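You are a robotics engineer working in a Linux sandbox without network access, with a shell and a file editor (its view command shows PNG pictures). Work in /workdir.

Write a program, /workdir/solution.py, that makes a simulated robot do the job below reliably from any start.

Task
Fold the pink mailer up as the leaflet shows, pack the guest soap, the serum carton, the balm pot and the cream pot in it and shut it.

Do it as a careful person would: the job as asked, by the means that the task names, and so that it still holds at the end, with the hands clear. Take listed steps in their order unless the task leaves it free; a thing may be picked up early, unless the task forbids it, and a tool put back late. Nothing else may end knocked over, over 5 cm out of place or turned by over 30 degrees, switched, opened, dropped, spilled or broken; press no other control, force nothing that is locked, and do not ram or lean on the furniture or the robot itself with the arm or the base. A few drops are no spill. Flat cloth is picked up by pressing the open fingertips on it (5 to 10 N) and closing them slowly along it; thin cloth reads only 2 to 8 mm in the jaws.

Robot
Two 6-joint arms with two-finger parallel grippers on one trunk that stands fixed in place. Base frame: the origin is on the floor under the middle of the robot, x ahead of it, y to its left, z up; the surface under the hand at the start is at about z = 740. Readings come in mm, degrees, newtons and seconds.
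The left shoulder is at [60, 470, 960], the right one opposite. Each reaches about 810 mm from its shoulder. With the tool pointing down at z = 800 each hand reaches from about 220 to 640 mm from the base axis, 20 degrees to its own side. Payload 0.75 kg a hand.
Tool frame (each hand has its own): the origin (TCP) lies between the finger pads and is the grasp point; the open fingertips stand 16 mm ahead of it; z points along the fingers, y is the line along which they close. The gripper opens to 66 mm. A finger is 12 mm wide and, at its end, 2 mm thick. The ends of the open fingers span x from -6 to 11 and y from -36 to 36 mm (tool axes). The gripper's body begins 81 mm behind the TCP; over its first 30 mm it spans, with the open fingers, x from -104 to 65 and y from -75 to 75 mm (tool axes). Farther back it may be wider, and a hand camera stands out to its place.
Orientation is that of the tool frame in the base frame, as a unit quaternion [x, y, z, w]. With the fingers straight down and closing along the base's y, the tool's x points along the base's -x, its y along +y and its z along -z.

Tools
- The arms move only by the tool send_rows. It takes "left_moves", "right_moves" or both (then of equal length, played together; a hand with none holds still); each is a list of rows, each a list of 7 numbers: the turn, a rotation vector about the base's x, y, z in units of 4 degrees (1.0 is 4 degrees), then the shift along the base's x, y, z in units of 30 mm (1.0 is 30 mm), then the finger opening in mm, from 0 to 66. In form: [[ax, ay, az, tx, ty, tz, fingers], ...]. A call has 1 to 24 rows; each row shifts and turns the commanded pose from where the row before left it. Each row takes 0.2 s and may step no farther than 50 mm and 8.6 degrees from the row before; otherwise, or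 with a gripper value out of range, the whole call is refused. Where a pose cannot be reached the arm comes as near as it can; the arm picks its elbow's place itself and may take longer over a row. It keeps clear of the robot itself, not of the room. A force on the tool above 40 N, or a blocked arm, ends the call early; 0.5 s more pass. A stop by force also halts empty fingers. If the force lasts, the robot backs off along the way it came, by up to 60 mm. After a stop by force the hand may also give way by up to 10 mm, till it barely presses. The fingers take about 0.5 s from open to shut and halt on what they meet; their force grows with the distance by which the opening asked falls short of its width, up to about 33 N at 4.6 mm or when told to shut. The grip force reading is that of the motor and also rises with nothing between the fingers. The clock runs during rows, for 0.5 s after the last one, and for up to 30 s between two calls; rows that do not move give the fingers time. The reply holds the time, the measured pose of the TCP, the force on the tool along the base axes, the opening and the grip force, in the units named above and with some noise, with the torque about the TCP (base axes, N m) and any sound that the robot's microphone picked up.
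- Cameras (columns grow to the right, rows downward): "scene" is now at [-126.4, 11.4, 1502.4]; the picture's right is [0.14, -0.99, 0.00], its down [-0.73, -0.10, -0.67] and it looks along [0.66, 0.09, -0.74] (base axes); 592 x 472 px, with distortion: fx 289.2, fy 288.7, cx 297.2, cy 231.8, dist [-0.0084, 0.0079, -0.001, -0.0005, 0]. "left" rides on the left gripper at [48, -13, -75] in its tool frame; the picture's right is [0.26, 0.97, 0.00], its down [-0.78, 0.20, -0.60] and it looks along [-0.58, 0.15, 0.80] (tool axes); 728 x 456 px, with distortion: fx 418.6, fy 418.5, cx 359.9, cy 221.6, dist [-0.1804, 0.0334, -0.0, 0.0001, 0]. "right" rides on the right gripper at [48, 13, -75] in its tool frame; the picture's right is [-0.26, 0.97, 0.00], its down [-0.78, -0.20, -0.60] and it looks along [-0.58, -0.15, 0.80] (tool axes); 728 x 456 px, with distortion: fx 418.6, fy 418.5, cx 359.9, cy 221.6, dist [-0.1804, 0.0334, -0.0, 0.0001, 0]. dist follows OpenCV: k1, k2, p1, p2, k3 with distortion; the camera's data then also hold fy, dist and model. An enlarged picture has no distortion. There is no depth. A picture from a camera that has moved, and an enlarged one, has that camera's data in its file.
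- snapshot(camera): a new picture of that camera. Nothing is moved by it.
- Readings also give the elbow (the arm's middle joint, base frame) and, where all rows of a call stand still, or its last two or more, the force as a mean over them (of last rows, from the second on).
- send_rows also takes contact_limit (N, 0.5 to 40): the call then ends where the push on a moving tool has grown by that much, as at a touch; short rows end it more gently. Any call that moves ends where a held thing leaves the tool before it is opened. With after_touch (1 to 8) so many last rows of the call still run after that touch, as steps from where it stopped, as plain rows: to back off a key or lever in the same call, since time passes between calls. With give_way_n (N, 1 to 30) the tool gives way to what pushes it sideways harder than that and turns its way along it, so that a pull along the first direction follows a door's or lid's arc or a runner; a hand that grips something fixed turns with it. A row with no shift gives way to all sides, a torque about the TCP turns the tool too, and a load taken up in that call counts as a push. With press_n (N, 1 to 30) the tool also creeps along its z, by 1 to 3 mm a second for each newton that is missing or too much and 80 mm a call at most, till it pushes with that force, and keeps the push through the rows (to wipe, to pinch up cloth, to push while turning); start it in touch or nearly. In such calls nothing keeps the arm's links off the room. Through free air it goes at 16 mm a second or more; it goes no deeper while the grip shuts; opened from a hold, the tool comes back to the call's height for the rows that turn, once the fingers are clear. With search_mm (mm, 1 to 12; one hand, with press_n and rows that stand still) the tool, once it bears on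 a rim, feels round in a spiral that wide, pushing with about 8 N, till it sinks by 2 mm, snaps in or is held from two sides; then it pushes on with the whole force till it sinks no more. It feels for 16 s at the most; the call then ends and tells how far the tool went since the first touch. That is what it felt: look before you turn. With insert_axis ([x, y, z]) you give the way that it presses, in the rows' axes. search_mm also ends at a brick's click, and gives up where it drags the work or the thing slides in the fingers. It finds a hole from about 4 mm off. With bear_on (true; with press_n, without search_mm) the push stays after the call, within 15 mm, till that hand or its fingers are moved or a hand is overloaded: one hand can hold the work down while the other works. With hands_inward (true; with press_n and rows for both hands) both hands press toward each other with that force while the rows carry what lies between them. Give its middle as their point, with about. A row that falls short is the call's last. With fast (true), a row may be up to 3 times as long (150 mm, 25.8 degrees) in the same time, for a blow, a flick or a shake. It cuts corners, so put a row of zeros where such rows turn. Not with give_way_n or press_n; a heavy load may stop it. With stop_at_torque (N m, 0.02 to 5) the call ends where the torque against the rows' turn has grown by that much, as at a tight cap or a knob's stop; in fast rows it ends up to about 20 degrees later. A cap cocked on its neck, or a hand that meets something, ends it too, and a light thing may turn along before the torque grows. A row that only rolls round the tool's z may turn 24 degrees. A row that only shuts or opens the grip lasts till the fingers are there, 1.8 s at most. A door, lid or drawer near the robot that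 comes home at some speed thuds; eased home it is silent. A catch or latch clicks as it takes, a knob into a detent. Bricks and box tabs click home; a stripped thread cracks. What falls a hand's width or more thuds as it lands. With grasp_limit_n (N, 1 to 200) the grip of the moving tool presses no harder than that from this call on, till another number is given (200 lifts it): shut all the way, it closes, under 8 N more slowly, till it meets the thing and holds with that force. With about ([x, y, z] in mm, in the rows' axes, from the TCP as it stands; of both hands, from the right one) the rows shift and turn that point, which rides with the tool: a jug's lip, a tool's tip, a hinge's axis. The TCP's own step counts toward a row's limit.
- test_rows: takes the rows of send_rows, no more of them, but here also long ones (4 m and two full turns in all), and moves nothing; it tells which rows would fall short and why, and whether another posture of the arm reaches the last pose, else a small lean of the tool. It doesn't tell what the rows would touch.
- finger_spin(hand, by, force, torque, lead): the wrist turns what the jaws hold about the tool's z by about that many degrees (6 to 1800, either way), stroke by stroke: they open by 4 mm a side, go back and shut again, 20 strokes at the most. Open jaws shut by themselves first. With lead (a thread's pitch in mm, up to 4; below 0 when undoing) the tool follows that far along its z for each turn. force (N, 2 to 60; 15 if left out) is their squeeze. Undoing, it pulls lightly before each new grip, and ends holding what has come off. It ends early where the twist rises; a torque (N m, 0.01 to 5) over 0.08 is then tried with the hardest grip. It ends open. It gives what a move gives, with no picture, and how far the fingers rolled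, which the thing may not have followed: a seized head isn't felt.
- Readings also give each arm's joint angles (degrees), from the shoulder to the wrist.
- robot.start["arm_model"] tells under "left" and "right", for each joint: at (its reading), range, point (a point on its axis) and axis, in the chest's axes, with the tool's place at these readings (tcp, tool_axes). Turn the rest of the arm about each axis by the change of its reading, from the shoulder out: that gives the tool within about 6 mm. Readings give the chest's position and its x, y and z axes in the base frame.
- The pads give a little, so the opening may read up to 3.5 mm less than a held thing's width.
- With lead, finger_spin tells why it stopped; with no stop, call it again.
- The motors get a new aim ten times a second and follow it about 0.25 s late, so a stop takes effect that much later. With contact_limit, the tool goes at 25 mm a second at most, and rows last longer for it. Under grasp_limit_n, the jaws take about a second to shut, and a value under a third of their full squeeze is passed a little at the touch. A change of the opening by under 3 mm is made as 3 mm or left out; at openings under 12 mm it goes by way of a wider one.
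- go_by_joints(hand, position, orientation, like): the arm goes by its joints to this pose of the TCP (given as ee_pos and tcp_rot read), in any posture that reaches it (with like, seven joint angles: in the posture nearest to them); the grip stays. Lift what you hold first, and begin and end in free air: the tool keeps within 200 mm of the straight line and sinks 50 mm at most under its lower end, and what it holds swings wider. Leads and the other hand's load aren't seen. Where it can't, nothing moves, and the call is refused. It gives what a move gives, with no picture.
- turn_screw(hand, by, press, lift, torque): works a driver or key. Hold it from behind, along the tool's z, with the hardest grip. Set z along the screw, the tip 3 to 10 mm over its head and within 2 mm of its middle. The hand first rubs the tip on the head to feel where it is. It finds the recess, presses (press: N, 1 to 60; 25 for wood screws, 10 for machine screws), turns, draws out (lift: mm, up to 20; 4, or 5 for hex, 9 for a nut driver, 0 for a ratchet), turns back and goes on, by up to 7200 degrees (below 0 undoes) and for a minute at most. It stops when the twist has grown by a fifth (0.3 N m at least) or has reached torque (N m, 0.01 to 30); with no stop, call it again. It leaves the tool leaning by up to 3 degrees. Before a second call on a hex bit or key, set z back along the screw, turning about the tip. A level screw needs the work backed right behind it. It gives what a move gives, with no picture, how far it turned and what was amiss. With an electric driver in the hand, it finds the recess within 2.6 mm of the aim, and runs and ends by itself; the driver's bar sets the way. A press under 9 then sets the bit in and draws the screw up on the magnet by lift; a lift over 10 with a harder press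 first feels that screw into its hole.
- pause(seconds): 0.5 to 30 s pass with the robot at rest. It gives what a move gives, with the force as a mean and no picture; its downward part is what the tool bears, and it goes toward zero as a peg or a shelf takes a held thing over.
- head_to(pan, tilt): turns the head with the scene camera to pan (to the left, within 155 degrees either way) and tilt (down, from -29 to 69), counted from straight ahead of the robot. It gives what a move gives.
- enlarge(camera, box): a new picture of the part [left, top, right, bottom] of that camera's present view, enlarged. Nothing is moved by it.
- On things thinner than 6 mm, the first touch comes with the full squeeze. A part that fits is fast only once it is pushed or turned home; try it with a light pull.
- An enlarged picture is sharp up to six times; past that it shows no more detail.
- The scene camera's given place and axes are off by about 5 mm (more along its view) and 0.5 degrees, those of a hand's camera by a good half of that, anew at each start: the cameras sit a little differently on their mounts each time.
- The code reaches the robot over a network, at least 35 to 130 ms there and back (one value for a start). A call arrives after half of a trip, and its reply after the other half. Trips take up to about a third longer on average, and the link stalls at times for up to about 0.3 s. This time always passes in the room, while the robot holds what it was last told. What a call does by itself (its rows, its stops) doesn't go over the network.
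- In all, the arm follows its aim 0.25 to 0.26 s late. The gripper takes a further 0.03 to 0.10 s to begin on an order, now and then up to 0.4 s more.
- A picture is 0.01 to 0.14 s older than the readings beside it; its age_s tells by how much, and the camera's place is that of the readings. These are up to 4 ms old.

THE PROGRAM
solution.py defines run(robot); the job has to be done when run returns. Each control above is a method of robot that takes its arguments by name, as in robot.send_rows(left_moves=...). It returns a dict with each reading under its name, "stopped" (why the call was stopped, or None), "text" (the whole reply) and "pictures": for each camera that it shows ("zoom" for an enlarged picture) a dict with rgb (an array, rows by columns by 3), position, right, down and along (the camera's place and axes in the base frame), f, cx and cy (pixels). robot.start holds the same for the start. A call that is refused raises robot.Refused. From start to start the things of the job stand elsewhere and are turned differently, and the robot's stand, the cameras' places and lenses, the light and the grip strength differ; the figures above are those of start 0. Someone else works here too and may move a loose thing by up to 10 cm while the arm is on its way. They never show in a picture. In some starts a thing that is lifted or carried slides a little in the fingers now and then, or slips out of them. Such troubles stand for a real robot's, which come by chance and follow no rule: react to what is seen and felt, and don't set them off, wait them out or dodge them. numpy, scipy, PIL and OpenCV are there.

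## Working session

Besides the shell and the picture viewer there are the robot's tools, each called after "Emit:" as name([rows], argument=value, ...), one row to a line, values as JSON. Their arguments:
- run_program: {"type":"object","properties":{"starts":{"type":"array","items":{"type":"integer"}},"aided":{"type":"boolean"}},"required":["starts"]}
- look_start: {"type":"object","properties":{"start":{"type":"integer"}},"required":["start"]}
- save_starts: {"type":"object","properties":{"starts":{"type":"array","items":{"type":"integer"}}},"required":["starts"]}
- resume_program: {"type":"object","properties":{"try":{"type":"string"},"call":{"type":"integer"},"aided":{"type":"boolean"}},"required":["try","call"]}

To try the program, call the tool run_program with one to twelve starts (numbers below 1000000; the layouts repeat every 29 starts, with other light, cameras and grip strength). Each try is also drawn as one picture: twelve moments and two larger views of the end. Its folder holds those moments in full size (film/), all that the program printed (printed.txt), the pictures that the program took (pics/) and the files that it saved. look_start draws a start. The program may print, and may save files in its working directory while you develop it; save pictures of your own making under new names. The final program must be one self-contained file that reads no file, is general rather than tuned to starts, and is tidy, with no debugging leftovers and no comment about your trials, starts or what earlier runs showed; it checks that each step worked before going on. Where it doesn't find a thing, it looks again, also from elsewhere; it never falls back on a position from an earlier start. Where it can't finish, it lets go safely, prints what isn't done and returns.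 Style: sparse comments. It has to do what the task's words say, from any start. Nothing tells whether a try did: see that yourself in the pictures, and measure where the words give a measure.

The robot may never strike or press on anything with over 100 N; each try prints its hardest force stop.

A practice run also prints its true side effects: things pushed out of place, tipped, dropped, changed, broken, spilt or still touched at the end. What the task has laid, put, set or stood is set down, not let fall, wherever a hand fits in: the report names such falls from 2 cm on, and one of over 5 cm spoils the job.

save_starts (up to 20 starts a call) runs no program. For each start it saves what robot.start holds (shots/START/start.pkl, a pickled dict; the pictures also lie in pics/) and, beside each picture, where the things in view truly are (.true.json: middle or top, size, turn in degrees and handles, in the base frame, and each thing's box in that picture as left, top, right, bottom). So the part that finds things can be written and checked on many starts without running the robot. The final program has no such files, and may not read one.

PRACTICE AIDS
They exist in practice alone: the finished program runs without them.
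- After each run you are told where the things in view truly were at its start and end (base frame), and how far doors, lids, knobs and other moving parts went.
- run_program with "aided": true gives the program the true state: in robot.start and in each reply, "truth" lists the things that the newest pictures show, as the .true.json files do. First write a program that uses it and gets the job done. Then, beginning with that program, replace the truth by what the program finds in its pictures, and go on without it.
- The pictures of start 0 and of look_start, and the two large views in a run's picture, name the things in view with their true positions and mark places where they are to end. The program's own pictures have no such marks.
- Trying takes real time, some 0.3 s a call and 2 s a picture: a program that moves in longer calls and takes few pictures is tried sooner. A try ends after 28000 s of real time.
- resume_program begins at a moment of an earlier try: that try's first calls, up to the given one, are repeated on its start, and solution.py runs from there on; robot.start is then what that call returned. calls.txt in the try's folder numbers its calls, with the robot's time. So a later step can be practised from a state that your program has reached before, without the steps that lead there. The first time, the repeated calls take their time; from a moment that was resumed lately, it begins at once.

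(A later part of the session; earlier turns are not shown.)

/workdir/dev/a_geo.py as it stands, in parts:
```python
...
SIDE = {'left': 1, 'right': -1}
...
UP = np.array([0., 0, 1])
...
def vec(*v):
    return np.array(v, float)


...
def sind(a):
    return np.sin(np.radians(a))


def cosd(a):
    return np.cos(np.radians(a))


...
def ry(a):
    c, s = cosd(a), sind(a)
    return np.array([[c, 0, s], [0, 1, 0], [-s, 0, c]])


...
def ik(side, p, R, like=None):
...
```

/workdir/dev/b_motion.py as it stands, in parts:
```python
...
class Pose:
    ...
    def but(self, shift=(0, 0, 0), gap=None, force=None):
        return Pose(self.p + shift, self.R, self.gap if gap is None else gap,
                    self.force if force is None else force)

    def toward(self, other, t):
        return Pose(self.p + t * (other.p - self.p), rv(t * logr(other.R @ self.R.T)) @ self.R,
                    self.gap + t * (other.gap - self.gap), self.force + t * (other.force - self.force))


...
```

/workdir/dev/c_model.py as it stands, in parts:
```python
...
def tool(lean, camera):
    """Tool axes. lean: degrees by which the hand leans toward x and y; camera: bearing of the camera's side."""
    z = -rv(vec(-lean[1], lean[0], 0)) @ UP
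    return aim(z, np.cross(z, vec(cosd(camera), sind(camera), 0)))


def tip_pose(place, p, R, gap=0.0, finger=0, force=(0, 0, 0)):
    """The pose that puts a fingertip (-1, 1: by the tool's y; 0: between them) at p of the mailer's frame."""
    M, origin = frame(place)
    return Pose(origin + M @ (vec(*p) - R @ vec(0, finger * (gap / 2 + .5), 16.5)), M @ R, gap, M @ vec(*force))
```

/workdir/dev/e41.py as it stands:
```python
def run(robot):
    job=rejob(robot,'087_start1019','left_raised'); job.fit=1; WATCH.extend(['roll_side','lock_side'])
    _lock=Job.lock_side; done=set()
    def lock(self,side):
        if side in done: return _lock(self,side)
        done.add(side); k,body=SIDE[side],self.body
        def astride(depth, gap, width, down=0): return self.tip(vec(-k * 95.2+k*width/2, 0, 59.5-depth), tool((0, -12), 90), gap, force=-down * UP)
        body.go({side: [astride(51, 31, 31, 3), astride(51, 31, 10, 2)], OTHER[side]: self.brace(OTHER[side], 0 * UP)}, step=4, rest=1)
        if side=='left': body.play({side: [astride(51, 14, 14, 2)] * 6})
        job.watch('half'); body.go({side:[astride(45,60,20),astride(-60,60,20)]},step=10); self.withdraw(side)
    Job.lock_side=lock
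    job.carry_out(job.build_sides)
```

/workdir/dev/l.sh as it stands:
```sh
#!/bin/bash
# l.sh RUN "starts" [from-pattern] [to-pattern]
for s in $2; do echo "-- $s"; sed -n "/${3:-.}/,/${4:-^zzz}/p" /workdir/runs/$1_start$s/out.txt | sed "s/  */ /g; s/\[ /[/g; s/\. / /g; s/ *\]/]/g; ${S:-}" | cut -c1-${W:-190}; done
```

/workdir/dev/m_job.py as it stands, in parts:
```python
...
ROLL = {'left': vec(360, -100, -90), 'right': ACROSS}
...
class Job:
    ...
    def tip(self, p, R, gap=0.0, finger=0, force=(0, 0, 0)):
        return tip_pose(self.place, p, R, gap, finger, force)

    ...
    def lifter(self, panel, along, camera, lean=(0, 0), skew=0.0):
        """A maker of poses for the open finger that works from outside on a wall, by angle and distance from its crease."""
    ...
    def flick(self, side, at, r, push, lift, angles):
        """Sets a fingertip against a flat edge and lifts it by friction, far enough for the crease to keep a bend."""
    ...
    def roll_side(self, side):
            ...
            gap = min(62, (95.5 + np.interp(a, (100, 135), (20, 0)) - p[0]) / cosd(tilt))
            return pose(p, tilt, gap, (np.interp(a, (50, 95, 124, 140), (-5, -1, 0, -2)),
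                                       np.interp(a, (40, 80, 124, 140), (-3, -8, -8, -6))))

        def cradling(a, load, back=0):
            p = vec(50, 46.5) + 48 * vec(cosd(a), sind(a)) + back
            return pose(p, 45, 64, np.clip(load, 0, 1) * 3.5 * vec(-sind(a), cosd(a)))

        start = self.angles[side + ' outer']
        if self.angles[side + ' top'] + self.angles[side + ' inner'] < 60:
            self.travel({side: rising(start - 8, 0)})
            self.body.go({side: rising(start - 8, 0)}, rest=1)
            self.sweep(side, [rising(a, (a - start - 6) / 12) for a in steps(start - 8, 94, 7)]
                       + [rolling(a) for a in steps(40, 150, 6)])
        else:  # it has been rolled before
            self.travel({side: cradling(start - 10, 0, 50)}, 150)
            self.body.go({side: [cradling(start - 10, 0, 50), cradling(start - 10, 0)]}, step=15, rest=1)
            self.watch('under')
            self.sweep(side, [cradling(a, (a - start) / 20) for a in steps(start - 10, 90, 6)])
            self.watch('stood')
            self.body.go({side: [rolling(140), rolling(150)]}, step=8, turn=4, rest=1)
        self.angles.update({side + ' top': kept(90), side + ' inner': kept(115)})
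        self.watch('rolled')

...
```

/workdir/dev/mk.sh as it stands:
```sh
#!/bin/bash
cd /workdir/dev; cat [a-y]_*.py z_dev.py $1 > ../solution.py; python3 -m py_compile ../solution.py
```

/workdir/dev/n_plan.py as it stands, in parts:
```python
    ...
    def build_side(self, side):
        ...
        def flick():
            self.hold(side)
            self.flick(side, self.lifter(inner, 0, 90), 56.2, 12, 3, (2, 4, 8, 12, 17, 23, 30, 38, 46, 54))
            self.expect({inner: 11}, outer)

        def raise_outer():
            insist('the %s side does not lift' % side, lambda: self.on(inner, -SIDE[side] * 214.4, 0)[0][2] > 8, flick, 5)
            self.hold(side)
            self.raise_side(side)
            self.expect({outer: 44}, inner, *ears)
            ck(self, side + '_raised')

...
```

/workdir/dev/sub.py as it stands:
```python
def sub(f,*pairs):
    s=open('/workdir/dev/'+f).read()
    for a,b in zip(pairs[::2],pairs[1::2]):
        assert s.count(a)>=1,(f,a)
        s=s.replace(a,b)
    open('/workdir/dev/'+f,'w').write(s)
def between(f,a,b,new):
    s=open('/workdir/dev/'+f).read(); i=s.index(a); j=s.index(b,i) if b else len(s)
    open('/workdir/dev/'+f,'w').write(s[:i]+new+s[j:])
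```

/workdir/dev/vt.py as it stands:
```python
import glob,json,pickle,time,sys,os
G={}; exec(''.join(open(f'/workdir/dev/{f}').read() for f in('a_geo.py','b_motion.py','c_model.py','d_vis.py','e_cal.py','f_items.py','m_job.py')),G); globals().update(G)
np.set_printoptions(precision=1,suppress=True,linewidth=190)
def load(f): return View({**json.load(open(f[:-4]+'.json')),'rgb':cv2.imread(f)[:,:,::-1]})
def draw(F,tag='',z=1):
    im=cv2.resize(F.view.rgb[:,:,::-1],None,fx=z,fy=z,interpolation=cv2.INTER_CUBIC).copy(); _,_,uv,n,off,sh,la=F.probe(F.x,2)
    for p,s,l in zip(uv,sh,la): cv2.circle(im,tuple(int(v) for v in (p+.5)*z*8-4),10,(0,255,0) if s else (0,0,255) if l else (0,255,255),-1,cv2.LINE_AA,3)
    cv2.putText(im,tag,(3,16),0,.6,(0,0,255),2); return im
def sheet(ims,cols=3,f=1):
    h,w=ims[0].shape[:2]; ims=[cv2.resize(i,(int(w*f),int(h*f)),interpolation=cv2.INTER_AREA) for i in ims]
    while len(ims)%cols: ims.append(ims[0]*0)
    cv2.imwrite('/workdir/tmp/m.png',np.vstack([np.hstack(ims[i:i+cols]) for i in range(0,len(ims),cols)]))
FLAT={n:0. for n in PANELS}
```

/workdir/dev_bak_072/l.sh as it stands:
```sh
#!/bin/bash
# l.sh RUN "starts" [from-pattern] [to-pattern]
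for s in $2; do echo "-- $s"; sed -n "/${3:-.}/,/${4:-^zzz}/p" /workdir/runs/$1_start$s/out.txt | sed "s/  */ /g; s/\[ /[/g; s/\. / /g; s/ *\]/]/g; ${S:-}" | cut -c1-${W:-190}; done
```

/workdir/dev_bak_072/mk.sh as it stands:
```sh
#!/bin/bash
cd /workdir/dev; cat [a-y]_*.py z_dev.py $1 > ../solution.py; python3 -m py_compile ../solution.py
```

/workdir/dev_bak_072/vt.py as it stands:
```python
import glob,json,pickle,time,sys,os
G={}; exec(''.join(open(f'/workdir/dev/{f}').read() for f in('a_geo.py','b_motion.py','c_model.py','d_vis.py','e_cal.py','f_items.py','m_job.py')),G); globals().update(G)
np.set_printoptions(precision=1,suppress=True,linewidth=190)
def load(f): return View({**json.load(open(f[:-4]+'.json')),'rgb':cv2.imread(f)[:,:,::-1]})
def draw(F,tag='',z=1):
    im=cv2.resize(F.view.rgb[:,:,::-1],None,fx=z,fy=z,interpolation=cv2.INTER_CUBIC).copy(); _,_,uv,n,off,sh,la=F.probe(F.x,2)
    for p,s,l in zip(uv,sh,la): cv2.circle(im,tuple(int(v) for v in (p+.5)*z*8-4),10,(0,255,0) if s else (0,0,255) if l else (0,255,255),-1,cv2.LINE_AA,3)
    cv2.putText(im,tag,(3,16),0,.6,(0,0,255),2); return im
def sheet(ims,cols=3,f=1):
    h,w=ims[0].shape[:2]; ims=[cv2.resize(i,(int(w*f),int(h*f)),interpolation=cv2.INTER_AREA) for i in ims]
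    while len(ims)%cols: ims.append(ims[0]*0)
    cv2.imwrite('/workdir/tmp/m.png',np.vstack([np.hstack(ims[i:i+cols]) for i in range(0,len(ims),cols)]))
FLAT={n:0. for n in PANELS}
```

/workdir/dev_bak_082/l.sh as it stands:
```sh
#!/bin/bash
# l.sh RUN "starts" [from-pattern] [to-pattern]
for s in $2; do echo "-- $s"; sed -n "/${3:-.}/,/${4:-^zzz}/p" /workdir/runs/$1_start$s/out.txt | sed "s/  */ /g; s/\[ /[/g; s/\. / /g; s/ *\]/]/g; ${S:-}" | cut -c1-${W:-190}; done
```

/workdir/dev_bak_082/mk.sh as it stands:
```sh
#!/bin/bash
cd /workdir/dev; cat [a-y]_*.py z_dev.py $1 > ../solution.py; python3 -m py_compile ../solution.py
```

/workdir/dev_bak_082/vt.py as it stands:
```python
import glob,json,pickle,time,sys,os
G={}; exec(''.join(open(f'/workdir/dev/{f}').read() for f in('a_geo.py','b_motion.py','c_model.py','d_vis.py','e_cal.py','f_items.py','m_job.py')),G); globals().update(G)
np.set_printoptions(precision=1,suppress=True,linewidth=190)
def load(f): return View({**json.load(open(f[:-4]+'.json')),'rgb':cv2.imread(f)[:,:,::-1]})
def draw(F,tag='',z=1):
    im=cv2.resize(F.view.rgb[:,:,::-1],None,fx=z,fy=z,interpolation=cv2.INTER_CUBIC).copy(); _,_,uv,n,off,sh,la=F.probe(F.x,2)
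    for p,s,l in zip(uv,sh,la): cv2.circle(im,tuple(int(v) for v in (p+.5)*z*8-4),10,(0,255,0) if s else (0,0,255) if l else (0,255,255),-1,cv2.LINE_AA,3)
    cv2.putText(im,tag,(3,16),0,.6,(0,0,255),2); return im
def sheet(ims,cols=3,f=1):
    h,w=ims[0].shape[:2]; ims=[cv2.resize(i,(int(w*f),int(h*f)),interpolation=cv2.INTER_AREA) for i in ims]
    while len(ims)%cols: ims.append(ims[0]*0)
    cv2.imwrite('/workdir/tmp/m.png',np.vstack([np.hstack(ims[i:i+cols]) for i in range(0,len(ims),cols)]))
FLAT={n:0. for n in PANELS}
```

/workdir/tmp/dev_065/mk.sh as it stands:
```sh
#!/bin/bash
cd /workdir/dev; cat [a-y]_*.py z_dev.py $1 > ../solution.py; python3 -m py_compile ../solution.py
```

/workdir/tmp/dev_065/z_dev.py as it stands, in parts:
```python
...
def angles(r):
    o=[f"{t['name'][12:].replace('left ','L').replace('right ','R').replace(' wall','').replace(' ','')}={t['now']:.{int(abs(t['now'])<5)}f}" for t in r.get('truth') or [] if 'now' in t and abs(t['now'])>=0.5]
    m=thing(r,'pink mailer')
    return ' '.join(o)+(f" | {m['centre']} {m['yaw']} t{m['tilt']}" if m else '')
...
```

```bash
cd /workdir/dev; W=150 ./l.sh 094 1019
```

```text
-- 1019
282 confirm [356 -138 -89] e[6.1 -2.4 -0.4] 286-5 r:m[-1 1 -2]F[1 1 9]g2
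284 shift [357 -104 -91] e[6.1 -2.3 -0.5] 251-4 r:m[2 -2 -2]F[3 -1 8]g2
288 >> stopped in row 5 (left hand): the held thing left the tool; the commanded pose is now the measured one
 291 roll_side rolled Ltop=99 Linner=43 Louter=90 l:m[0 -2 4]F[-3 -1 0]g28 r:m[0 0 -2]F[3 1 4]g2
 lock half l:m[0 -2 2]F[-6 -2 4]g16 r:m[1 0 -2]F[0 -1 7]g2
297 expect [358 -102 -91] e[6.1 -2.3 -0.6] 272-3 fr=91/91 bk=86/86 Louter=50 Ltop=47/51~3 Linner=53/47~4 r:m[1 0 -2]F[-1 -1 7]g2
299 shift [359 -102 -90] e[5.9 -2.6 -0.6] 273-2 Ltop=47/51 Linner=53/47 r:m[2 -2 -2]F[0 -1 7]g2
 305 roll_side under Ltop=53 Linner=47 l:m[-1 0 0]F[-2 -1 0]g64 r:m[2 -1 -2]F[0 -2 6]g2
 307 roll_side stood Ltop=53 Linner=47 Louter=90 l:m[1 -2 0]F[-7 -2 3]g64 r:m[2 -3 -2]F[5 0 7]g2
STOPPED the left arm cannot reach [356 -19 817.]
321 carry_out [357 -102 -90] e[4.6 -2.6 -0.2] 348-6 fr=87 bk=86 lid=1 tuck=2/1 LfrE=90 LbkE=90 Louter=50 Ltop=46~3 Linner=56~4 Lwing=0 RfrE=84/82 RbkE
331 confirm [356 -101 -90] e[5.8 -2.6 -0.6] 276-2 r:m[-2 -1 -3]F[-1 0 9]g2
333 shift [356 -102 -90] e[6.4 -2.7 -0.7] 273-5 r:m[0 -3 -3]F[-1 -2 11]g2
 337 roll_side under Ltop=53 Linner=47 l:m[-2 1 0]F[-1 0 2]g64 r:m[0 -3 -3]F[0 -2 11]g2
 339 roll_side stood Ltop=53 Linner=47 Louter=90 l:m[1 1 2]F[-6 -3 3]g64 r:m[0 -3 -3]F[5 0 7]g2
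STOPPED the left arm cannot reach [353 -19 817.]
353 carry_out [356 -102 -90] e[4.6 -2.6 -0.3] 353-5 fr=87 bk=85 lid=1 tuck=2/1 LfrE=90 LbkE=90 Louter=50 Ltop=45~3 Linner=56~3 Lwing=0 RfrE=84/82 RbkE
362 confirm [359 -102 -90] e[6.4 -2.6 -0.8] 276-1 r:m[0 1 1]F[-1 1 10]g2
364 shift [356 -102 -90] e[6.2 -2.5 -0.5] 277-2 r:m[2 -2 0]F[-1 -2 7]g2
 368 roll_side under Linner=47 Ltop=53 l:m[0 -2 2]F[-1 -1 1]g64 r:m[2 -2 0]F[-2 -1 8]g2
 370 roll_side stood Ltop=53 Linner=47 Louter=90 l:m[1 0 2]F[-8 -2 4]g64 r:m[2 -1 1]F[4 0 8]g2
STOPPED the left arm cannot reach [354 -19 817.]
384 carry_out [356 -103 -91] e[4.2 -2.7 -0.1] 354-6 fr=87 bk=84 lid=1 tuck=2/1 LfrE=90 LbkE=90 Louter=51 Ltop=45~3 Linner=56~4 Lwing=0 RfrE=84/82 RbkE
393 confirm [359 -102 -91] e[6.4 -2.5 -0.6] 264-2 r:m[-1 3 0]F[2 1 13]g2
395 shift [358 -102 -90] e[6 -2.6 -0.6] 265-1 r:m[1 1 0]F[0 -1 10]g2
 399 roll_side under Linner=47 Ltop=53 l:m[1 0 0]F[-1 -2 1]g64 r:m[1 1 0]F[0 0 10]g2
 401 roll_side stood Ltop=53 Linner=47 Louter=90 l:m[2 1 3]F[-9 -3 2]g64 r:m[0 2 0]F[5 1 10]g2
STOPPED the left arm cannot reach [355 -18 817.]
415 carry_out [358 -102 -91] e[5.1 -2.5 -0.4] 354-5 fr=87 bk=83 lid=1 tuck=2/1 LfrE=90 LbkE=90 Louter=51 Ltop=46~3 Linner=56~3 Lwing=-0 RfrE=84/82 Rbk
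423 confirm [360 -102 -91] e[6 -2.5 -0.6] 275-3 r:m[-2 1 0]F[-4 1 7]g2
425 shift [358 -104 -90] e[6.2 -2.7 -0.5] 277-3 r:m[1 0 0]F[-2 -1 6]g2
 429 roll_side under Linner=47 Ltop=53 l:m[0 0 1]F[-1 -1 2]g64 r:m[1 0 0]F[-1 0 8]g2
 431 roll_side stood Ltop=53 Linner=47 Louter=90 l:m[1 1 3]F[-6 -1 3]g64 r:m[0 0 0]F[2 0 6]g2
STOPPED the left arm cannot reach [356 -20 817.]
```

```bash
cd /workdir/runs; grep -h -A1 "held thing" 08[17]_*/out.txt | grep -v "held thing" | grep -v '^--' | awk '{ if ($1 ~ /^[0-9]+$/) print $2; else print $1,$2}' | sort | uniq -c; cd ../dev; cat dry.py | head -50; cat a_geo.py | sed -n 60,141p
```

```text
      6 carry_out
     12 roll_side rolled
# offline: plays the plan with an ideal robot; reports low margins by step.  python3 dry.py 'job.raise_walls();...' [limit]
from opt import *
import sys, traceback
S={}; J=[]; FR=[]; LIM=float(sys.argv[2]) if len(sys.argv)>2 else 8
def stack(): 
    f=sys._getframe(); n=[]
    while f: n.append(f.f_code.co_name); f=f.f_back
    return n
CONTACT={'flick','sweep','scoop','bear','slide','drag','roll_side','lock_side','fold_wing','crease_tuck','close_lid','back_up','fold_ear','stand','put','take'}
def play(self,tracks,**o):
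    st=stack(); job=J[0]; who=[n for n in st if n in Job.__dict__ and n not in('sweep','insist','expect')]+['top']
    free=bool({'swing','enter','travel'}&set(st)) and 'slide' not in st or who[0] in('turn_ears_in','build_sides')
    for i in range(max(len(t) for t in tracks.values())):
        for s,t in tracks.items(): a=self.arms[s]; g=t[min(i,len(t)-1)]; a.row(g); a.q=a.target.copy(); a.gap=max(g.gap,2); job.angles.update(getattr(g,'fold',{}))
        holder=job.grip[0] if job.grip else None; FR.append((job.grip,who[0],{s:a.goal for s,a in self.arms.items()},job.place.copy(),dict(job.angles)))
        for k,v in clear({s:a.goal for s,a in self.arms.items()},job.place,job.angles,[h+':'+n for n in PANELS for h in 'lr' if not free or holder and h==holder[0]],0).items():
            if (who[0] in('slide','shift')) and '/' in k: continue
            if (k=='hands' or k[0] in [s[0] for s in tracks]) and (k not in S or v<S[k][0]): S[k]=(v,who[0])
def report(self,*a,**k):
    who=[n for n in stack() if n in Job.__dict__ or n[:4] in('flic','fold','atte','rais')]
    low=sorted((v,k,w) for k,(v,w) in S.items() if v<LIM)[:6]
    if low: print('/'.join(w for w in who[:3] if w not in('expect','insist')),self.grip,'|',*[f'{k}={v:.0f}@{w}' for v,k,w in low])
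    S.clear()
Body.play=play; Arm.learn=Body.settle=lambda *a,**k:None; Job.locate=report; Job.watch=lambda *a:None; Body.call=lambda *a,**k:{}; Arm.miss=lambda s:np.zeros(3)
_lf,_ag=Job.lifter,Job.against
def lf(self,panel,*a,**k):
    at=_lf(self,panel,*a,**k)
    def f(angle,*a,**k):
        p=at(angle,*a,**k)
        if 'lift' in k: p.fold={panel:angle}
        return p
    return f
def ag(self,panel,x,y,R,force,*a,**k):
    p=_ag(self,panel,x,y,R,force,*a,**k)
    if force>0: p.fold={n:v for n,v in k.items() if n in PANELS}
    return p
Job.lifter,Job.against=lf,ag
body=Body.__new__(Body); body.arms={}; body.reply={'text':''}; body.clicks=0; body.laden=False
for s in SIDE:
    a=Arm.__new__(Arm); a.side=s; a.offset,a.base,a.mount=np.zeros(6),np.zeros(3),np.zeros(6); a.q=ik(s,PARK[s].p,PARK[s].R); a.gap=66; a.read_pose=(PARK[s].p,PARK[s].R); a.resync(); body.arms[s]=a
Job.confirm=lambda s:s.locate(); _ls=Job.lock_side
def ls(s,side): _ls(s,side); s.body.clicks+=2
Job.lock_side=ls; job=Job(body); job.place=WORK.copy(); J.append(job); Job.recover=lambda s:traceback.print_exc(limit=-3)
try: exec(sys.argv[1])
except Failed as e: print('FAILED',e,[f'{f.name}:{f.lineno}' for f in traceback.extract_tb(e.__traceback__)][1:])
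report(job)
import pickle; pickle.dump([(g,w,{s:p.__dict__ for s,p in P.items()},pl,A) for g,w,P,pl,A in FR],open('/workdir/tmp/frames.pkl','wb'))


def ry(a):
    c, s = cosd(a), sind(a)
    return np.array([[c, 0, s], [0, 1, 0], [-s, 0, c]])


def rz(a):
    c, s = cosd(a), sind(a)
    return np.array([[c, -s, 0], [s, c, 0], [0, 0, 1]])


def aim(z, y):
    """Tool axes with the fingers along z, closing as nearly along y as they can."""
    z = unit(z)
    y = unit(np.asarray(y, float) - z * np.dot(y, z))
    return np.stack([np.cross(y, z), y, z], 1)


# ---------------------------------------------------------------- kinematics

LIMITS = np.array([[-175, 175], [-104, 70], [2, 178], [-175, 175], [-105, 126], [-175, 175]], float)
UPPER, FORE, HAND, CRANK = 305.85, 300.0, 199.7, 11.227


def shoulder(side):
    return vec(60, 470 * SIDE[side], 960)


def chain(side, q):
    """TCP, tool axes, and a point and the direction of each joint's axis."""
    S, R1 = shoulder(side), rz(q[0])
    R2 = R1 @ ry(q[1])
    R3 = R2 @ ry(q[2])
    R4 = R3 @ rz(q[3])
    R = R4 @ ry(q[4]) @ rz(q[5])
    E = S + R2 @ vec(59.55, 0, 300)
    W = E + FORE * R3[:, 2]
    return (W + HAND * R[:, 2], R, np.array([S, S, E, W, W, W]),
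            np.array([UP, R1[:, 1], R1[:, 1], R3[:, 2], R4[:, 1], R[:, 2]]))


def fk(side, q):
    return chain(side, q)[:2]


def postures(side, p, R):
    W = p - HAND * R[:, 2] - shoulder(side)
    d = np.linalg.norm(W)
    if not 60 < d < UPPER + FORE - 1:
        return []
    q1 = atand(W[1], W[0])
    lift = np.degrees(np.arccos((UPPER ** 2 + d * d - FORE ** 2) / (2 * UPPER * d)))
    q2 = atand(np.hypot(W[0], W[1]), W[2]) - lift - CRANK
    q3 = np.degrees(np.arccos((d * d - UPPER ** 2 - FORE ** 2) / (2 * UPPER * FORE))) + CRANK
    M = (rz(q1) @ ry(q2 + q3)).T @ R
    q5 = np.degrees(np.arccos(np.clip(M[2, 2], -1, 1)))
    return [vec(q1, q2, q3, atand(s * M[1, 2], s * M[0, 2]), s * q5, atand(s * M[2, 1], -s * M[2, 0]))
            for s in (1, -1)]


def slack(q):
    return np.minimum(q - LIMITS[:, 0], LIMITS[:, 1] - q).min()


def ik(side, p, R, like=None):
    found = postures(side, p, R)
    if not found:
        return None
    if like is None:
        return found[0]
    return min((like + wrap(q - like) for q in found), key=lambda q: np.abs(q - like).sum())


def gravity(side, q):
    p, R, P, A = chain(side, q)
    S, E, W = P[0], P[2], P[3]
    centres = np.array([S + .68 * (E - S), E + .35 * (W - E), E + .83 * (W - E), W + 45 * R[:, 2],
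                        p + R @ vec(-22, 0, -105)])
    carried = np.triu(np.ones((6, 6)))[:, 1:] * vec(.83, .30, .37, .12, .59)
    arm = carried @ centres - carried.sum(1)[:, None] * P
    return 9.81e-3 * (A[:, 1] * arm[:, 0] - A[:, 0] * arm[:, 1])
```

```bash
cd /workdir/dev; cat > t2.py <<'E'
from vt import *
for side in SIDE:
    k=SIDE[side]
    def pose(p, tilt, gap, lean=-12):
        R = tool((-k * tilt, lean), 90 + k * (lean + 12))
        return tip_pose(ROLL[side],(-k * p[0], 0, p[1]), R, gap, np.sign(k * R[0, 1]))
    for lean in(-12,):
        a=pose((50,94.5),45,64,lean); b=pose((62,34),0,33); z=pose((140,122),45,64,lean)
        for p in [z]+[a.toward(b,t) for t in np.linspace(0,1,5)]: print(side,p.p,ik(side,p.p,p.R))
E
python3 t2.py
```

```text
left [356.9  74.3 850.1] [ -44.6   22.3  117.1  -94.2   21.7 -143.1]
left [356.9 -15.7 822.6] [ -53.1   34.8  100.2  -88.1   15.8 -156.1]
left [356.8 -17.  814.5] [-55.6  36.2  93.2 -29.7  18.1 146.8]
left [356.7 -18.3 806.4] [-58.   39.5  84.3  -3.7  31.  122.6]
left [356.7 -19.7 798.3] [-60.4  44.8  73.2   6.4  46.5 114.8]
left [356.6 -21.  790.1] [-62.6  52.5  59.   11.9  63.4 112.6]
right [ 351.9 -167.6  850.1] [ 38.8  12.1 135.5 127.8  19.4 115.3]
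right [375.2 -80.6 822.6] [ 47.4  25.8 118.7 138.   13.8 112. ]
right [375.5 -79.3 814.5] [  49.7   26.6  112.    31.7    6.8 -142.4]
right [375.7 -78.  806.4] [  51.9   29.4  103.8   -5.1   21.6 -106.6]
right [376.  -76.7 798.3] [  53.9   34.    94.1  -11.3   37.6 -101.9]
right [376.2 -75.4 790.1] [  55.7   40.4   82.9  -14.1   53.6 -101.2]
```

```bash
cd /workdir/dev; cat > t2.py <<'E'
from vt import *
for side in SIDE:
    k=SIDE[side]
    def pose(p, tilt, gap, lean=-12):
        R = ry(-k*tilt)@tool((0, lean), 90)
        return tip_pose(ROLL[side],(-k * p[0], 0, p[1]), R, gap, np.sign(k * R[0, 1]))
    for tilt,lean in product((30,35,40,45),(-12,-25,-38)):
        d=64*vec(-cosd(tilt),sind(tilt))
        a=pose((95.5,49)+d,tilt,64,lean); b=pose((62,34),0,33); z=pose((130,32)+d,tilt,64,lean); y=z.but(-70*z.R[:,2])
        Q=np.array([ik(side,p.p,p.R) for p in [y.but(40*UP),y,z]+[a.toward(b,t) for t in np.linspace(0,1,9)]])
        print(side,tilt,lean,Q[:,3:].min(0),Q[:,3:].max(0))
E
python3 t2.py
```

```text
left 30 -12 [-21.9  17.5 112.6] [ 11.9  63.4 141.1]
left 30 -25 [11.9 10.3 61.5] [ 54.4  63.4 112.6]
left 30 -38 [11.9 24.1 17.2] [ 94.6  63.4 112.6]
left 35 -12 [-46.4  13.3 112.6] [ 11.9  63.4 165.2]
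left 35 -25 [11.9  5.8 14.7] [100.   63.4 112.6]
left 35 -38 [11.9 22.1 -1.1] [110.8  63.4 112.6]
left 40 -12 [ -80.6   13.  -170.1] [ 11.9  63.4 171.2]
left 40 -25 [ 11.9   3.6 -45.5] [159.1  63.4 112.6]
left 40 -38 [ 11.9  19.5 -19. ] [126.5  63.4 112.6]
left 45 -12 [-107.2   13.4 -163.8] [ 11.9  63.4 169.9]
left 45 -25 [ 11.7   3.2 -65.8] [178.2  63.4 112.6]
left 45 -38 [ 11.9  16.6 -34.1] [139.6  63.4 112.6]
right 30 -12 [ -14.1    6.8 -125. ] [  12.9   53.6 -101. ]
right 30 -25 [ -91.5   14.8 -101.2] [-14.1  53.6 -15.1]
right 30 -38 [ -97.7   29.8 -101.2] [-14.1  53.6  -2.9]
right 35 -12 [ -14.1    4.1 -154.2] [102.2  53.6 145.9]
right 35 -25 [-121.1   14.1 -101.2] [-14.1  53.6  15.7]
right 35 -38 [-109.7   26.8 -101.2] [-14.1  53.6  11.4]
right 40 -12 [ -14.1    5.4 -168.9] [142.   53.6 135.2]
right 40 -25 [-144.    12.  -101.2] [-14.1  53.6  39.7]
right 40 -38 [-120.9   24.6 -101.2] [-14.1  53.6  24.9]
right 45 -12 [ -14.1    5.2 -131.1] [150.   53.6 140.4]
right 45 -25 [-157.8   10.4 -101.2] [-14.1  53.6  54.7]
right 45 -38 [-130.5   22.1 -101.2] [-14.1  53.6  36.8]
```

```bash
cd /workdir/dev; python3 - <<'E'
from sub import *
between('m_job.py',"        def cradling(a, load, back=0):","        start = self.angles[side + ' outer']","""        def cradling(a, load, back=0):
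            R = ry(-k * 40) @ tool((0, -38), 90)
            p = vec(-k * (95.5 + 50 * cosd(a)), 0, 2 + 50 * sind(a)) - back * R[:, 2]
            return self.tip(p, R, 66, -np.sign(k * R[0, 1]), np.clip(load, 0, 1) * 3.5 * vec(k * sind(a), 0, cosd(a)))

""")
sub('m_job.py',"cradling(start - 10, 0, 50)","cradling(start - 10, 0, 85)")
E
./mk.sh e41.py
```

```text
(no output)
```

Emit:
resume_program(try="087_start1019", call=272, aided=true)

```text
start 1019: the program ran to its end; ended at 803 s after 187 calls; force stops 0; side effects: gift box front is still touched; picture: runs/095_start1019/film.png
truly, at the start (base frame, mm): pink mailer middle [333.0, -46.0, 741.0], turned -89.0 degrees; guest soap middle [359.0, 366.0, 758.0], turned 179.0 degrees; pink mailer inside top [337.0, -46.0, 743.0], turned -89.0 degrees; serum carton middle [263.0, 277.0, 759.0], turned 170.0 degrees; balm pot middle [266.0, 373.0, 757.0], turned -175.0 degrees; cream pot middle [353.0, 270.0, 759.0], turned 163.0 degrees; pink mailer left front ear middle [248.0, 68.0, 741.0], turned to -0.0 degrees (shut 90.0, open 0.0); pink mailer left outer wall middle [332.0, 77.0, 741.0], turned to -0.0 degrees (shut 90.0, open 0.0); pink mailer front wall middle [248.0, -47.0, 741.0], turned to 0.0 degrees (shut 90.0, open 0.0); pink mailer left wall top middle [331.0, 109.0, 741.0], turned to 0.0 degrees (shut 90.0, open 0.0); pink mailer left inner wall middle [331.0, 141.0, 741.0], turned to 0.0 degrees (shut 90.0, open 0.0); pink mailer left back ear middle [416.0, 70.0, 741.0], turned to 0.0 degrees (shut 90.0, open 0.0); pink mailer back wall middle [419.0, -45.0, 741.0], turned to -0.0 degrees (shut 90.0, open 0.0); pink mailer right front ear middle [251.0, -161.0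, 741.0], turned to -0.0 degrees (shut 90.0, open 0.0); pink mailer right outer wall middle [335.0, -168.0, 741.0], turned to -0.0 degrees (shut 90.0, open 0.0); pink mailer left lid wing middle [502.0, 60.0, 741.0], turned to 0.0 degrees (shut 90.0, open 0.0)
truly, at the end (base frame, mm): pink mailer middle [393.0, 3.0, 742.0], turned -105.0 degrees; guest soap middle [359.0, 366.0, 758.0], turned 179.0 degrees; pink mailer inside top [397.0, 2.0, 743.0], turned -105.0 degrees; serum carton middle [263.0, 277.0, 759.0], turned 170.0 degrees; balm pot middle [266.0, 373.0, 757.0], turned -175.0 degrees; cream pot middle [353.0, 270.0, 759.0], turned 163.0 degrees; pink mailer left front ear middle [385.0, 98.0, 769.0], turned to 89.5 degrees (shut 90.0, open 0.0); pink mailer front wall middle [339.0, 17.0, 770.0], turned to 90.3 degrees (shut 90.0, open 0.0); pink mailer left wall top middle [416.0, 90.0, 800.0], turned to 83.9 degrees (shut 90.0, open 0.0); pink mailer left inner wall middle [415.0, 86.0, 772.0], turned to 95.4 degrees (shut 90.0, open 0.0); pink mailer left outer wall middle [417.0, 93.0, 771.0], turned to 89.5 degrees (shut 90.0, open 0.0); pink mailer left back ear middle [447.0, 82.0, 769.0], turned to 89.5 degrees (shut 90.0, open 0.0); pink mailer back wall middle [448.0, -12.0, 771.0], turned to 89.4 degrees (shut 90.0, open 0.0); pink mailer lid middle [449.0, -12.0, 854.0], turned to 0.2 degrees (shut 90.0, open 0.0); pink mailer left lid wing middle [475.0, 88.0, 855.0], turned to -0.0 degrees (shut 90.0, open 0.0); pink mailer right front ear middle [340.0, -77.0, 769.0], turned to 89.5 degrees (shut 90.0, open 0.0)
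truly, parts that move: pink mailer left front ear turns from 90 (shut) to 0 (open) degrees: -0 at the start, -0 to 93 on the way, 89.5 at the end; pink mailer left outer wall turns from 90 (shut) to 0 (open) degrees: -0 at the start, -0 to 90.5 on the way, 89.5 at the end; pink mailer front wall turns from 90 (shut) to 0 (open) degrees: 0 at the start, 0 to 91.2 on the way, 90.3 at the end; pink mailer left wall top turns from 90 (shut) to 0 (open) degrees: 0 at the start, 0 to 99 on the way, 83.9 at the end; pink mailer left inner wall turns from 90 (shut) to 0 (open) degrees: 0 at the start, 0 to 110.9 on the way, 95.4 at the end; pink mailer left back ear turns from 90 (shut) to 0 (open) degrees: 0 at the start, 0 to 91.8 on the way, 89.5 at the end; pink mailer back wall turns from 90 (shut) to 0 (open) degrees: -0 at the start, -0 to 89.7 on the way, 89.4 at the end; pink mailer right front ear turns from 90 (shut) to 0 (open) degrees: -0 at the start, -0 to 90 on the way, 89.5 at the end
```

```bash
cd /workdir/dev; W=130 S='s/e\[[^]]*\]//' ./l.sh 095 1019
```

```text
-- 1019
283 confirm [357 -139 -90]  285-6 r:m[0 1 -1]F[-2 0 9]g2
285 shift [359 -106 -91]  252-4 r:m[5 0 -1]F[4 -1 13]g2
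289 >> stopped in row 5 (left hand): the held thing left the tool; the commanded pose is now the measured one
 292 roll_side rolled Ltop=99 Linner=45 Louter=90 l:m[0 -3 2]F[-3 -2 1]g28 r:m[2 2 -1]F[3 2 4]g2
 lock half l:m[0 0 2]F[-7 -3 5]g17 r:m[2 1 -1]F[1 0 9]g2
298 expect [359 -103 -90]  273-4 fr=90/90 bk=86/86 Louter=50 Ltop=47/51~3 Linner=53/46~4 r:m[2 0 -1]F[0 0 6]g2
300 shift [358 -101 -90]  276-5 Ltop=46/51 Linner=52/46 r:m[3 -1 -1]F[3 -1 8]g2
 304 roll_side under Linner=46 Ltop=54 l:m[0 1 3]F[-1 0 1]g66 r:m[3 -1 -1]F[2 -1 9]g2
 306 roll_side stood Ltop=54 Linner=46 Louter=90 l:m[0 2 3]F[-10 0 4]g66 r:m[2 -1 -1]F[11 -1 10]g2
 308 roll_side rolled Ltop=79 Linner=67 Louter=89 l:m[0 -2 3]F[-2 -1 1]g28 r:m[1 -1 -1]F[4 -1 8]g2
 311 lock_side shut Louter=90 Linner=111 Ltop=69 l:m[0 -1 0]F[3 0 1]g8 r:m[2 0 -1]F[-1 0 5]g2
312 >> heard: click, click
 313 lock_side rocked Louter=90 Linner=99 Ltop=81 l:m[3 -1 2]F[-6 -3 6]g12 r:m[3 0 -1]F[4 -2 13]g2
 315 lock_side open Louter=90 Linner=98 Ltop=81 l:m[1 1 1]F[1 0 -2]g34 r:m[3 0 -1]F[-1 0 6]g2
 317 lock_side up Ltop=81 Linner=98 Louter=90 r:m[3 0 -1]F[1 0 7]g2
 321 lock_side pressed Ltop=84 Linner=96 Louter=90 l:m[-1 -1 0]F[4 6 19]g0 r:m[3 0 -1]F[0 0 6]g2
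324 expect [360 -101 -91]  244-7 fr=91/91 bk=88/88 Louter=88 Ltop=46/84~10 Linner=59~10 r:m[3 0 -1]F[2 -1 10]g2
== left call 324 t 580.9
326 shift [399 0 -105]  198-1 Ltop=90/84 r:m[4 -1 -1]F[2 0 12]g2
337 confirm [398 3 -105]  240-3 Ltop=90/84 Linner=90/95 l:m[-1 -1 0]F[1 5 20]g0
 flick hooked l:m[-1 -1 0]F[-12 -2 18]g0 r:m[-1 -2 0]F[16 -1 -1]g64
345 expect [398 4 -105]  264-4 Ltop=90/84 Linner=90/95 Router=0 Rtop=0/5 Rinner=13/7 l:m[-1 -1 0]F[1 0 23]g0
 raise_side pass1 l:m[-1 -1 0]F[-4 -4 21]g0 r:m[-2 0 1]F[5 -1 1]g50
354 expect [397 4 -105]  251-1 Ltop=90/84 Linner=90/95 RfrE=86 RbkE=84 Router=45 Rtop=0/7 Rinner=16/9 l:m[-1 -1 0]F[4 3 22]g0
== right_raised call 354 t 627.6
365 confirm [398 3 -105]  254-4 Ltop=90/84 Linner=90/95 Rtop=0/7 Rinner=16/9 l:m[1 -1 2]F[0 -1 11]g2
367 shift [400 1 -105]  253-3 Ltop=90/84 Linner=90/95 Rtop=0/7 Rinner=16/9 l:m[0 -1 2]F[-1 -1 13]g2
 372 roll_side rolled Rtop=98 Rinner=48 Router=89 Ltop=84 Linner=95 l:m[0 0 2]F[-4 -1 12]g2 r:m[-1 -2 1]F[0 -1 5]g29
 lock half l:m[1 -1 2]F[2 0 8]g2 r:m[-5 -2 1]F[-7 1 -2]g33
377 expect [409 1 -100]  173-44 fr=90/91 bk=86/88 Ltop=90/84 Linner=90/95 Router=45/50 Rtop=42/56~6 Rinner=62/30~7 l:m[3 1 7]F[3 1
379 shift [398 0 -106]  207-38 Ltop=90/84 Linner=90/95 Router=46/50 Rtop=50/56 Rinner=50/30 l:m[3 1 5]F[4 1 11]g2
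STOPPED right hand out of reach, approached as far as the arm can: row 7 (row 7: the arm would meet the robot's body; short by 12.
396 carry_out [390 -1 -110]  313-6 fr=90 bk=89 lid=-0 tuck=3 LfrE=90 LbkE=90 Louter=90 Ltop=90 Linner=90 Lwing=-0/-0 RfrE=90 RbkE=
== left call 396 t 698.8
405 confirm [390 -2 -110]  266-3 Ltop=90/84 Linner=90/95 l:m[4 -1 0]F[0 1 12]g2
407 shift [396 0 -106]  263-3 Ltop=90/84 Linner=90/95 l:m[3 -3 0]F[-2 0 12]g2
STOPPED right hand out of reach, approached as far as the arm can: row 7 (row 7: the arm would meet the robot's body; short by 12.
424 carry_out [395 1 -106]  307-7 fr=90 bk=89 lid=0 tuck=3 LfrE=90 LbkE=90 Louter=90 Ltop=90 Linner=90 Lwing=-0/-0 RfrE=90 RbkE=90
== left call 424 t 748.6
432 confirm [398 -1 -106]  259-4 Ltop=90/84 Linner=90/95 l:m[3 2 2]F[3 1 10]g2
434 shift [399 -1 -105]  258-4 Ltop=90/84 Linner=90/95 l:m[3 2 2]F[0 0 14]g2
 438 roll_side under Rtop=69 Rinner=35 RfrE=87 RbkE=85 Ltop=84 Linner=95 l:m[4 2 2]F[0 0 13]g2 r:m[2 0 0]F[3 -1 1]g66
 440 roll_side stood Rtop=56 Rinner=30 Router=90 Ltop=84 Linner=95 l:m[3 2 2]F[-3 0 10]g2 r:m[-1 -2 2]F[5 0 2]g66
 442 roll_side rolled Rinner=51 Rtop=98 Router=89 Ltop=84 Linner=95 l:m[3 2 2]F[-2 0 10]g2 r:m[-1 -2 -1]F[0 0 2]g29
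 445 lock_side shut Router=90 Rinner=107 Rtop=73 Ltop=84 Linner=95 l:m[4 2 2]F[1 -1 9]g2 r:m[-1 0 2]F[-3 0 1]g8
446 >> heard: click, click
 447 lock_side rocked Router=90 Rinner=98 Rtop=83 Ltop=84 Linner=95 l:m[3 3 2]F[0 0 14]g2 r:m[-5 0 3]F[3 -1 7]g12
 449 lock_side open Router=90 Rinner=96 Rtop=83 Ltop=84 Linner=95 l:m[3 3 2]F[1 1 9]g2 r:m[0 0 1]F[-1 0 -1]g34
 451 lock_side up Rtop=83 Ltop=84 Rinner=96 Router=90 Linner=95 l:m[3 3 2]F[1 -1 10]g2
 456 lock_side pressed Rtop=87 Router=90 Rinner=92 Ltop=84 Linner=95 l:m[3 3 2]F[4 0 7]g2 r:m[0 1 0]F[-3 3 22]g0
459 expect [400 0 -105]  213-2 fr=91/90 bk=89/89 Ltop=90/84 Linner=90/95 Router=90 Rtop=44~10 Rinner=59~10 l:m[3 3 2]F[0 0 11]g2
== right call 459 t 802.8
```

```bash
cd /workdir/dev; python3 - <<'E'
from sub import *
sub('m_job.py',"""            R = ry(-k * 40) @ tool((0, -38), 90)
            p = vec(-k * (95.5 + 50 * cosd(a)), 0, 2 + 50 * sind(a)) - back * R[:, 2]
""","""            R = ry(-k * 40) @ tool((0, -35 - 3 * k), 90)
            p = vec(-k * (95.5 + 50 * cosd(a)), 8, 2 + 50 * sind(a)) + back * ry(-k * 40) @ UP
""","cradling(start - 10, 0, 85)","cradling(start - 10, 0, 68)")
sub('n_plan.py',"""            self.flick(side, self.lifter(inner, 0, 90), 56.2, 12, 3, (2, 4, 8, 12, 17, 23, 30, 38, 46, 54))
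""","""            self.flick(side, self.lifter(inner, 0, 90), 56.2, 12, 3, (2, 4, 8, 12, 17, 23, 30, 38, 45, 52))
""","[0][2] > 8, flick, 5)","[0][2] > 8, flick, 8)")
E
cd ../runs; for d in 087_*; do echo "$d $(grep -cE 'STOPPED' $d/out.txt) $(grep -c again $d/out.txt) $(grep -E '^ +guest' $d/out.txt | tail -1 | sed 's/, /,/g; s/  */ /g' | cut -c1-130) $(grep -E '== shut' $d/out.txt) $(grep -c 'close_lid down' $d/out.txt) fl$(grep -c hooked $d/out.txt)"; done; grep -h STOPPED 087_*/out.txt | cut -c1-120 | sort | uniq -c
```

```text
087_start1002 0 0  guest[48,-9,13]y87t0 serum[-53,-8,14]y-85t0 balm [-11,20,12]y-59t0 cream[-6,-25,14]y54t0 | == shut call 526 t 971.7 1 fl6
087_start1009 0 0  guest[49,-10,13]y87t0 serum[-54,-7,14]y-86t0 balm [-6,21,12]y-85t0 cream[-6,-23,14]y30t0 | == shut call 524 t 989.2 1 fl5
087_start1014 1 0  guest[49,-2,13]y86t0 serum[-53,-7,14]y-88t0 balm [-9,23,12]y-86t0 cream[-4,-25,14]y20t0 | == shut call 590 t 1052.2 1 fl9
087_start1019 5 0   0 fl5
087_start1023 1 0  guest[47,-6,13]y-84t0 serum[-54,-5,14]y-86t0 balm [-10,24,12]y48t0 cream[-8,-24,14]y-56t0 | == shut call 568 t 1053.7 1 fl6
087_start1034 0 0  guest[47,-8,13]y87t0 serum[-53,-5,14]y-86t0 balm [-9,23,12]y-73t0 cream[-7,-21,14]y57t0 | == shut call 502 t 927.3 1 fl4
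087_start1036 1 0  guest[47,-7,13]y86t0 serum[-54,-3,14]y-88t0 balm [-8,24,12]y86t0 cream[-5,-20,14]y25t0 | == shut call 522 t 989.0 1 fl4
087_start1039 1 0  guest[48,-8,13]y86t0 serum[-54,-7,14]y-89t0 balm [-9,24,12]y-52t0 cream[-8,-24,14]y37t0 | == shut call 511 t 963.1 1 fl4
087_start1040 0 0  guest[47,-6,13]y86t0 serum[-55,-7,14]y-86t0 balm [-10,28,12]y-47t0 cream[-7,-23,14]y65t0 | == shut call 497 t 920.1 1 fl5
087_start1066 0 0  guest[46,-9,13]y86t0 serum[-54,-9,14]y-85t0 balm [-9,23,12]y18t0 cream[-8,-21,14]y-56t0 | == shut call 540 t 982.7 1 fl9
087_start1071 0 0  guest[48,-9,13]y87t0 serum[-55,-7,14]y-85t0 balm [-10,23,12]y15t0 cream[-7,-25,14]y-57t0 | == shut call 493 t 915.4 1 fl4
      1 STOPPED stopped in row 12 (left hand): the held thing left the tool; the commanded pose is now the measured one
      1 STOPPED stopped in row 3 (left hand): the held thing left the tool; the commanded pose is now the measured one
      2 STOPPED stopped in row 4 (left hand): the force on the tool passed its limit at 42 N (the readings are from after the st
      2 STOPPED stopped in row 4 (left hand): the held thing left the tool; the commanded pose is now the measured one
      1 STOPPED stopped in row 5 (left hand): the force on the tool passed its limit at 41 N (the readings are from after the st
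      1 STOPPED stopped in row 5 (left hand): the force on the tool passed its limit at 45 N (the readings are from after the st
      1 STOPPED stopped in row 6 (left hand): the force on the tool passed its limit at 41 N (the readings are from after the st
```

```bash
cd /workdir/runs; for s in 1014 1023 1036 1039; do echo "-- $s"; grep -B4 -A5 STOPPED 087_start$s/out.txt | grep -v '>>' | sed 's/, /,/g; s/  */ /g' | cut -c1-150; done; grep -h heard 08[17]_*/out.txt | sed 's/^[0-9]* //' | sort | uniq -c
```

```text
-- 1014
433 survey guest[566,229,167,748]e[-1.5 5.1 1.2]r25 serum[454,161,158,748]e[-0.8 4.2 0.6]r26 balm [475,254,24,748]e[-3.1 4.1 0. ]r27 cream[540,136,24,
439 hover guest soap [ 2.5 -1.9 0. ] e[1. 3.1 1.2]
 gap 37.4 [-3.2 0.3 -4.6]
STOPPED stopped in row 4 (left hand): the held thing left the tool; the commanded pose is now the measured one
457 carry_out [355 -24 -97] e[-1. 2.2 0.9] 188-6 fr=90 bk=89 lid=-1 tuck=-1/1~3 LfrE=90 LbkE=90 Louter=90 Ltop=90 Linner=90 Lwing=94 RfrE=90/90 RbkE=9
459 unpacked [355 -24 -97] e[-1.2 2.2 0.9] 189-5 lid=-1 Lwing=94 Rwing=95/94 
 guest[-282,158,18]y83t0 serum[-196,71,19]y74t0 balm [-291,81,17]y89t0 cream[-183,160,19]y67t0 |
460 survey guest[551,235,167,748]e[-1.8 4.8 0.6]r25 serum[454,161,158,748]e[-0.9 4.2 0.6]r26 balm [475,254,36,748]e[-3.2 4.1 0. ]r27 cream[540,136,24,
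464 hover guest soap [ 2.3 -2.1 0. ] e[0.6 2.7 0.6]
-- 1023
 put down l:m[-2 0 0]F[-3 -2 2]g39
483 hover cream pot [-0.3 -0.4 48. ] e[ 0.5 -5.1 -0. ]
 gap 36.6 [-1.9 -0.2 -0.9]
STOPPED stopped in row 12 (left hand): the held thing left the tool; the commanded pose is now the measured one
501 carry_out [353 -18 -98] e[-3.7 -4.8 0.7] 203-0 fr=90 bk=89 lid=-1 tuck=3~3 LfrE=90 LbkE=90 Louter=90 Ltop=90 Linner=90 Lwing=95/95 RfrE=90 RbkE=90
503 unpacked [353 -18 -98] e[-2.5 -4.8 -0.5] 202-0 lid=-1 Lwing=95 Rtop=90/85 Rwing=95/95 
 guest[47,-6,13]y-84t0 serum[-54,-5,14]y-86t0 balm [-10,24,12]y48t0 cream[-315,-61,19]y-19t0 |
504 survey cream[336,302,0,748]e[ 1.1 -4.7 -0. ]r24
508 hover cream pot [0. 0.4 0. ] e[ 1.2 -4.3 -0. ]
-- 1036
367 survey guest[515,327,163,748]e[1. 1.5 0.6]r21 serum[399,268,154,748]e[3. 1.4 0.8]r22 balm [428,359,24,748]e[1.8 0.5 0. ]r27 cream[482,237,0,748]e[
371 hover guest soap [-0.8 1. 0. ] e[0.2 2.5 0.6]
 gap 39.4 [-0.1 1.8 -3.2]
STOPPED stopped in row 3 (left hand): the held thing left the tool; the commanded pose is now the measured one
386 carry_out [355 -18 -97] e[3.4 1.1 0.2] 213-1 fr=90 bk=89 lid=-2 tuck=5/1~3 LfrE=90 LbkE=90 Louter=90 Ltop=90 Linner=90 Lwing=96/95 RfrE=90 RbkE=90
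388 unpacked [355 -18 -97] e[1.9 1. 1.1] 218-1 lid=-2 Lwing=96/95 Rwing=95/95 
 guest[-365,107,18]y70t0 serum[-289,1,19]y70t0 balm [-385,17,17]y85t0 cream[-271,89,19]y63t0 |
389 survey guest[513,327,154,748]e[1.4 1.3 0.6]r24 serum[399,268,154,748]e[3.1 1.4 0.8]r22 balm [428,360,24,748]e[1.9 0.5 0. ]r27 cream[482,237,0,748]
394 hover guest soap [-0.9 1. -0.6] e[0.5 2.3 0. ]
-- 1039
 put down l:m[ 0 -1 2]F[ 0 -1 3]g21
406 hover balm pot [ -2.5 1.2 -24. ] e[-5.5 3.2 -0. ]
 gap 39.1 [-1.3 0.3 -1.7]
STOPPED stopped in row 4 (left hand): the held thing left the tool; the commanded pose is now the measured one
424 carry_out [359 -15 -96] e[-1.3 2.6 1.1] 208-2 fr=90 bk=89 lid=-2 tuck=5~3 LfrE=90 LbkE=90 Louter=90 Ltop=90 Linner=90 Lwing=95/95 RfrE=90 RbkE=90 
426 unpacked [359 -15 -96] e[-1.1 2.7 1.1] 210-2 lid=-2 Lwing=95/95 Rwing=95/94 
 guest[47,-8,13]y86t0 serum[-54,-7,14]y-88t0 balm [-277,-46,17]y-62t0 cream[-416,-64,19]y82t0 |
427 survey balm [349,265,0,748]e[-2.3 2.4 -0. ]r27 cream[348,405,36,748]e[-2.6 1.9 0. ]r24
432 hover balm pot [-2.5 -0.3 24. ] e[-4.9 2.1 0. ]
     40 >> heard: click, click
```

```bash
cd /workdir/dev; cat > e42.py <<'E'
WATCH.append('roll_side')
E
./mk.sh e42.py; cp -r /workdir/dev /workdir/dev_bak_096
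```

```text
(no output)
```

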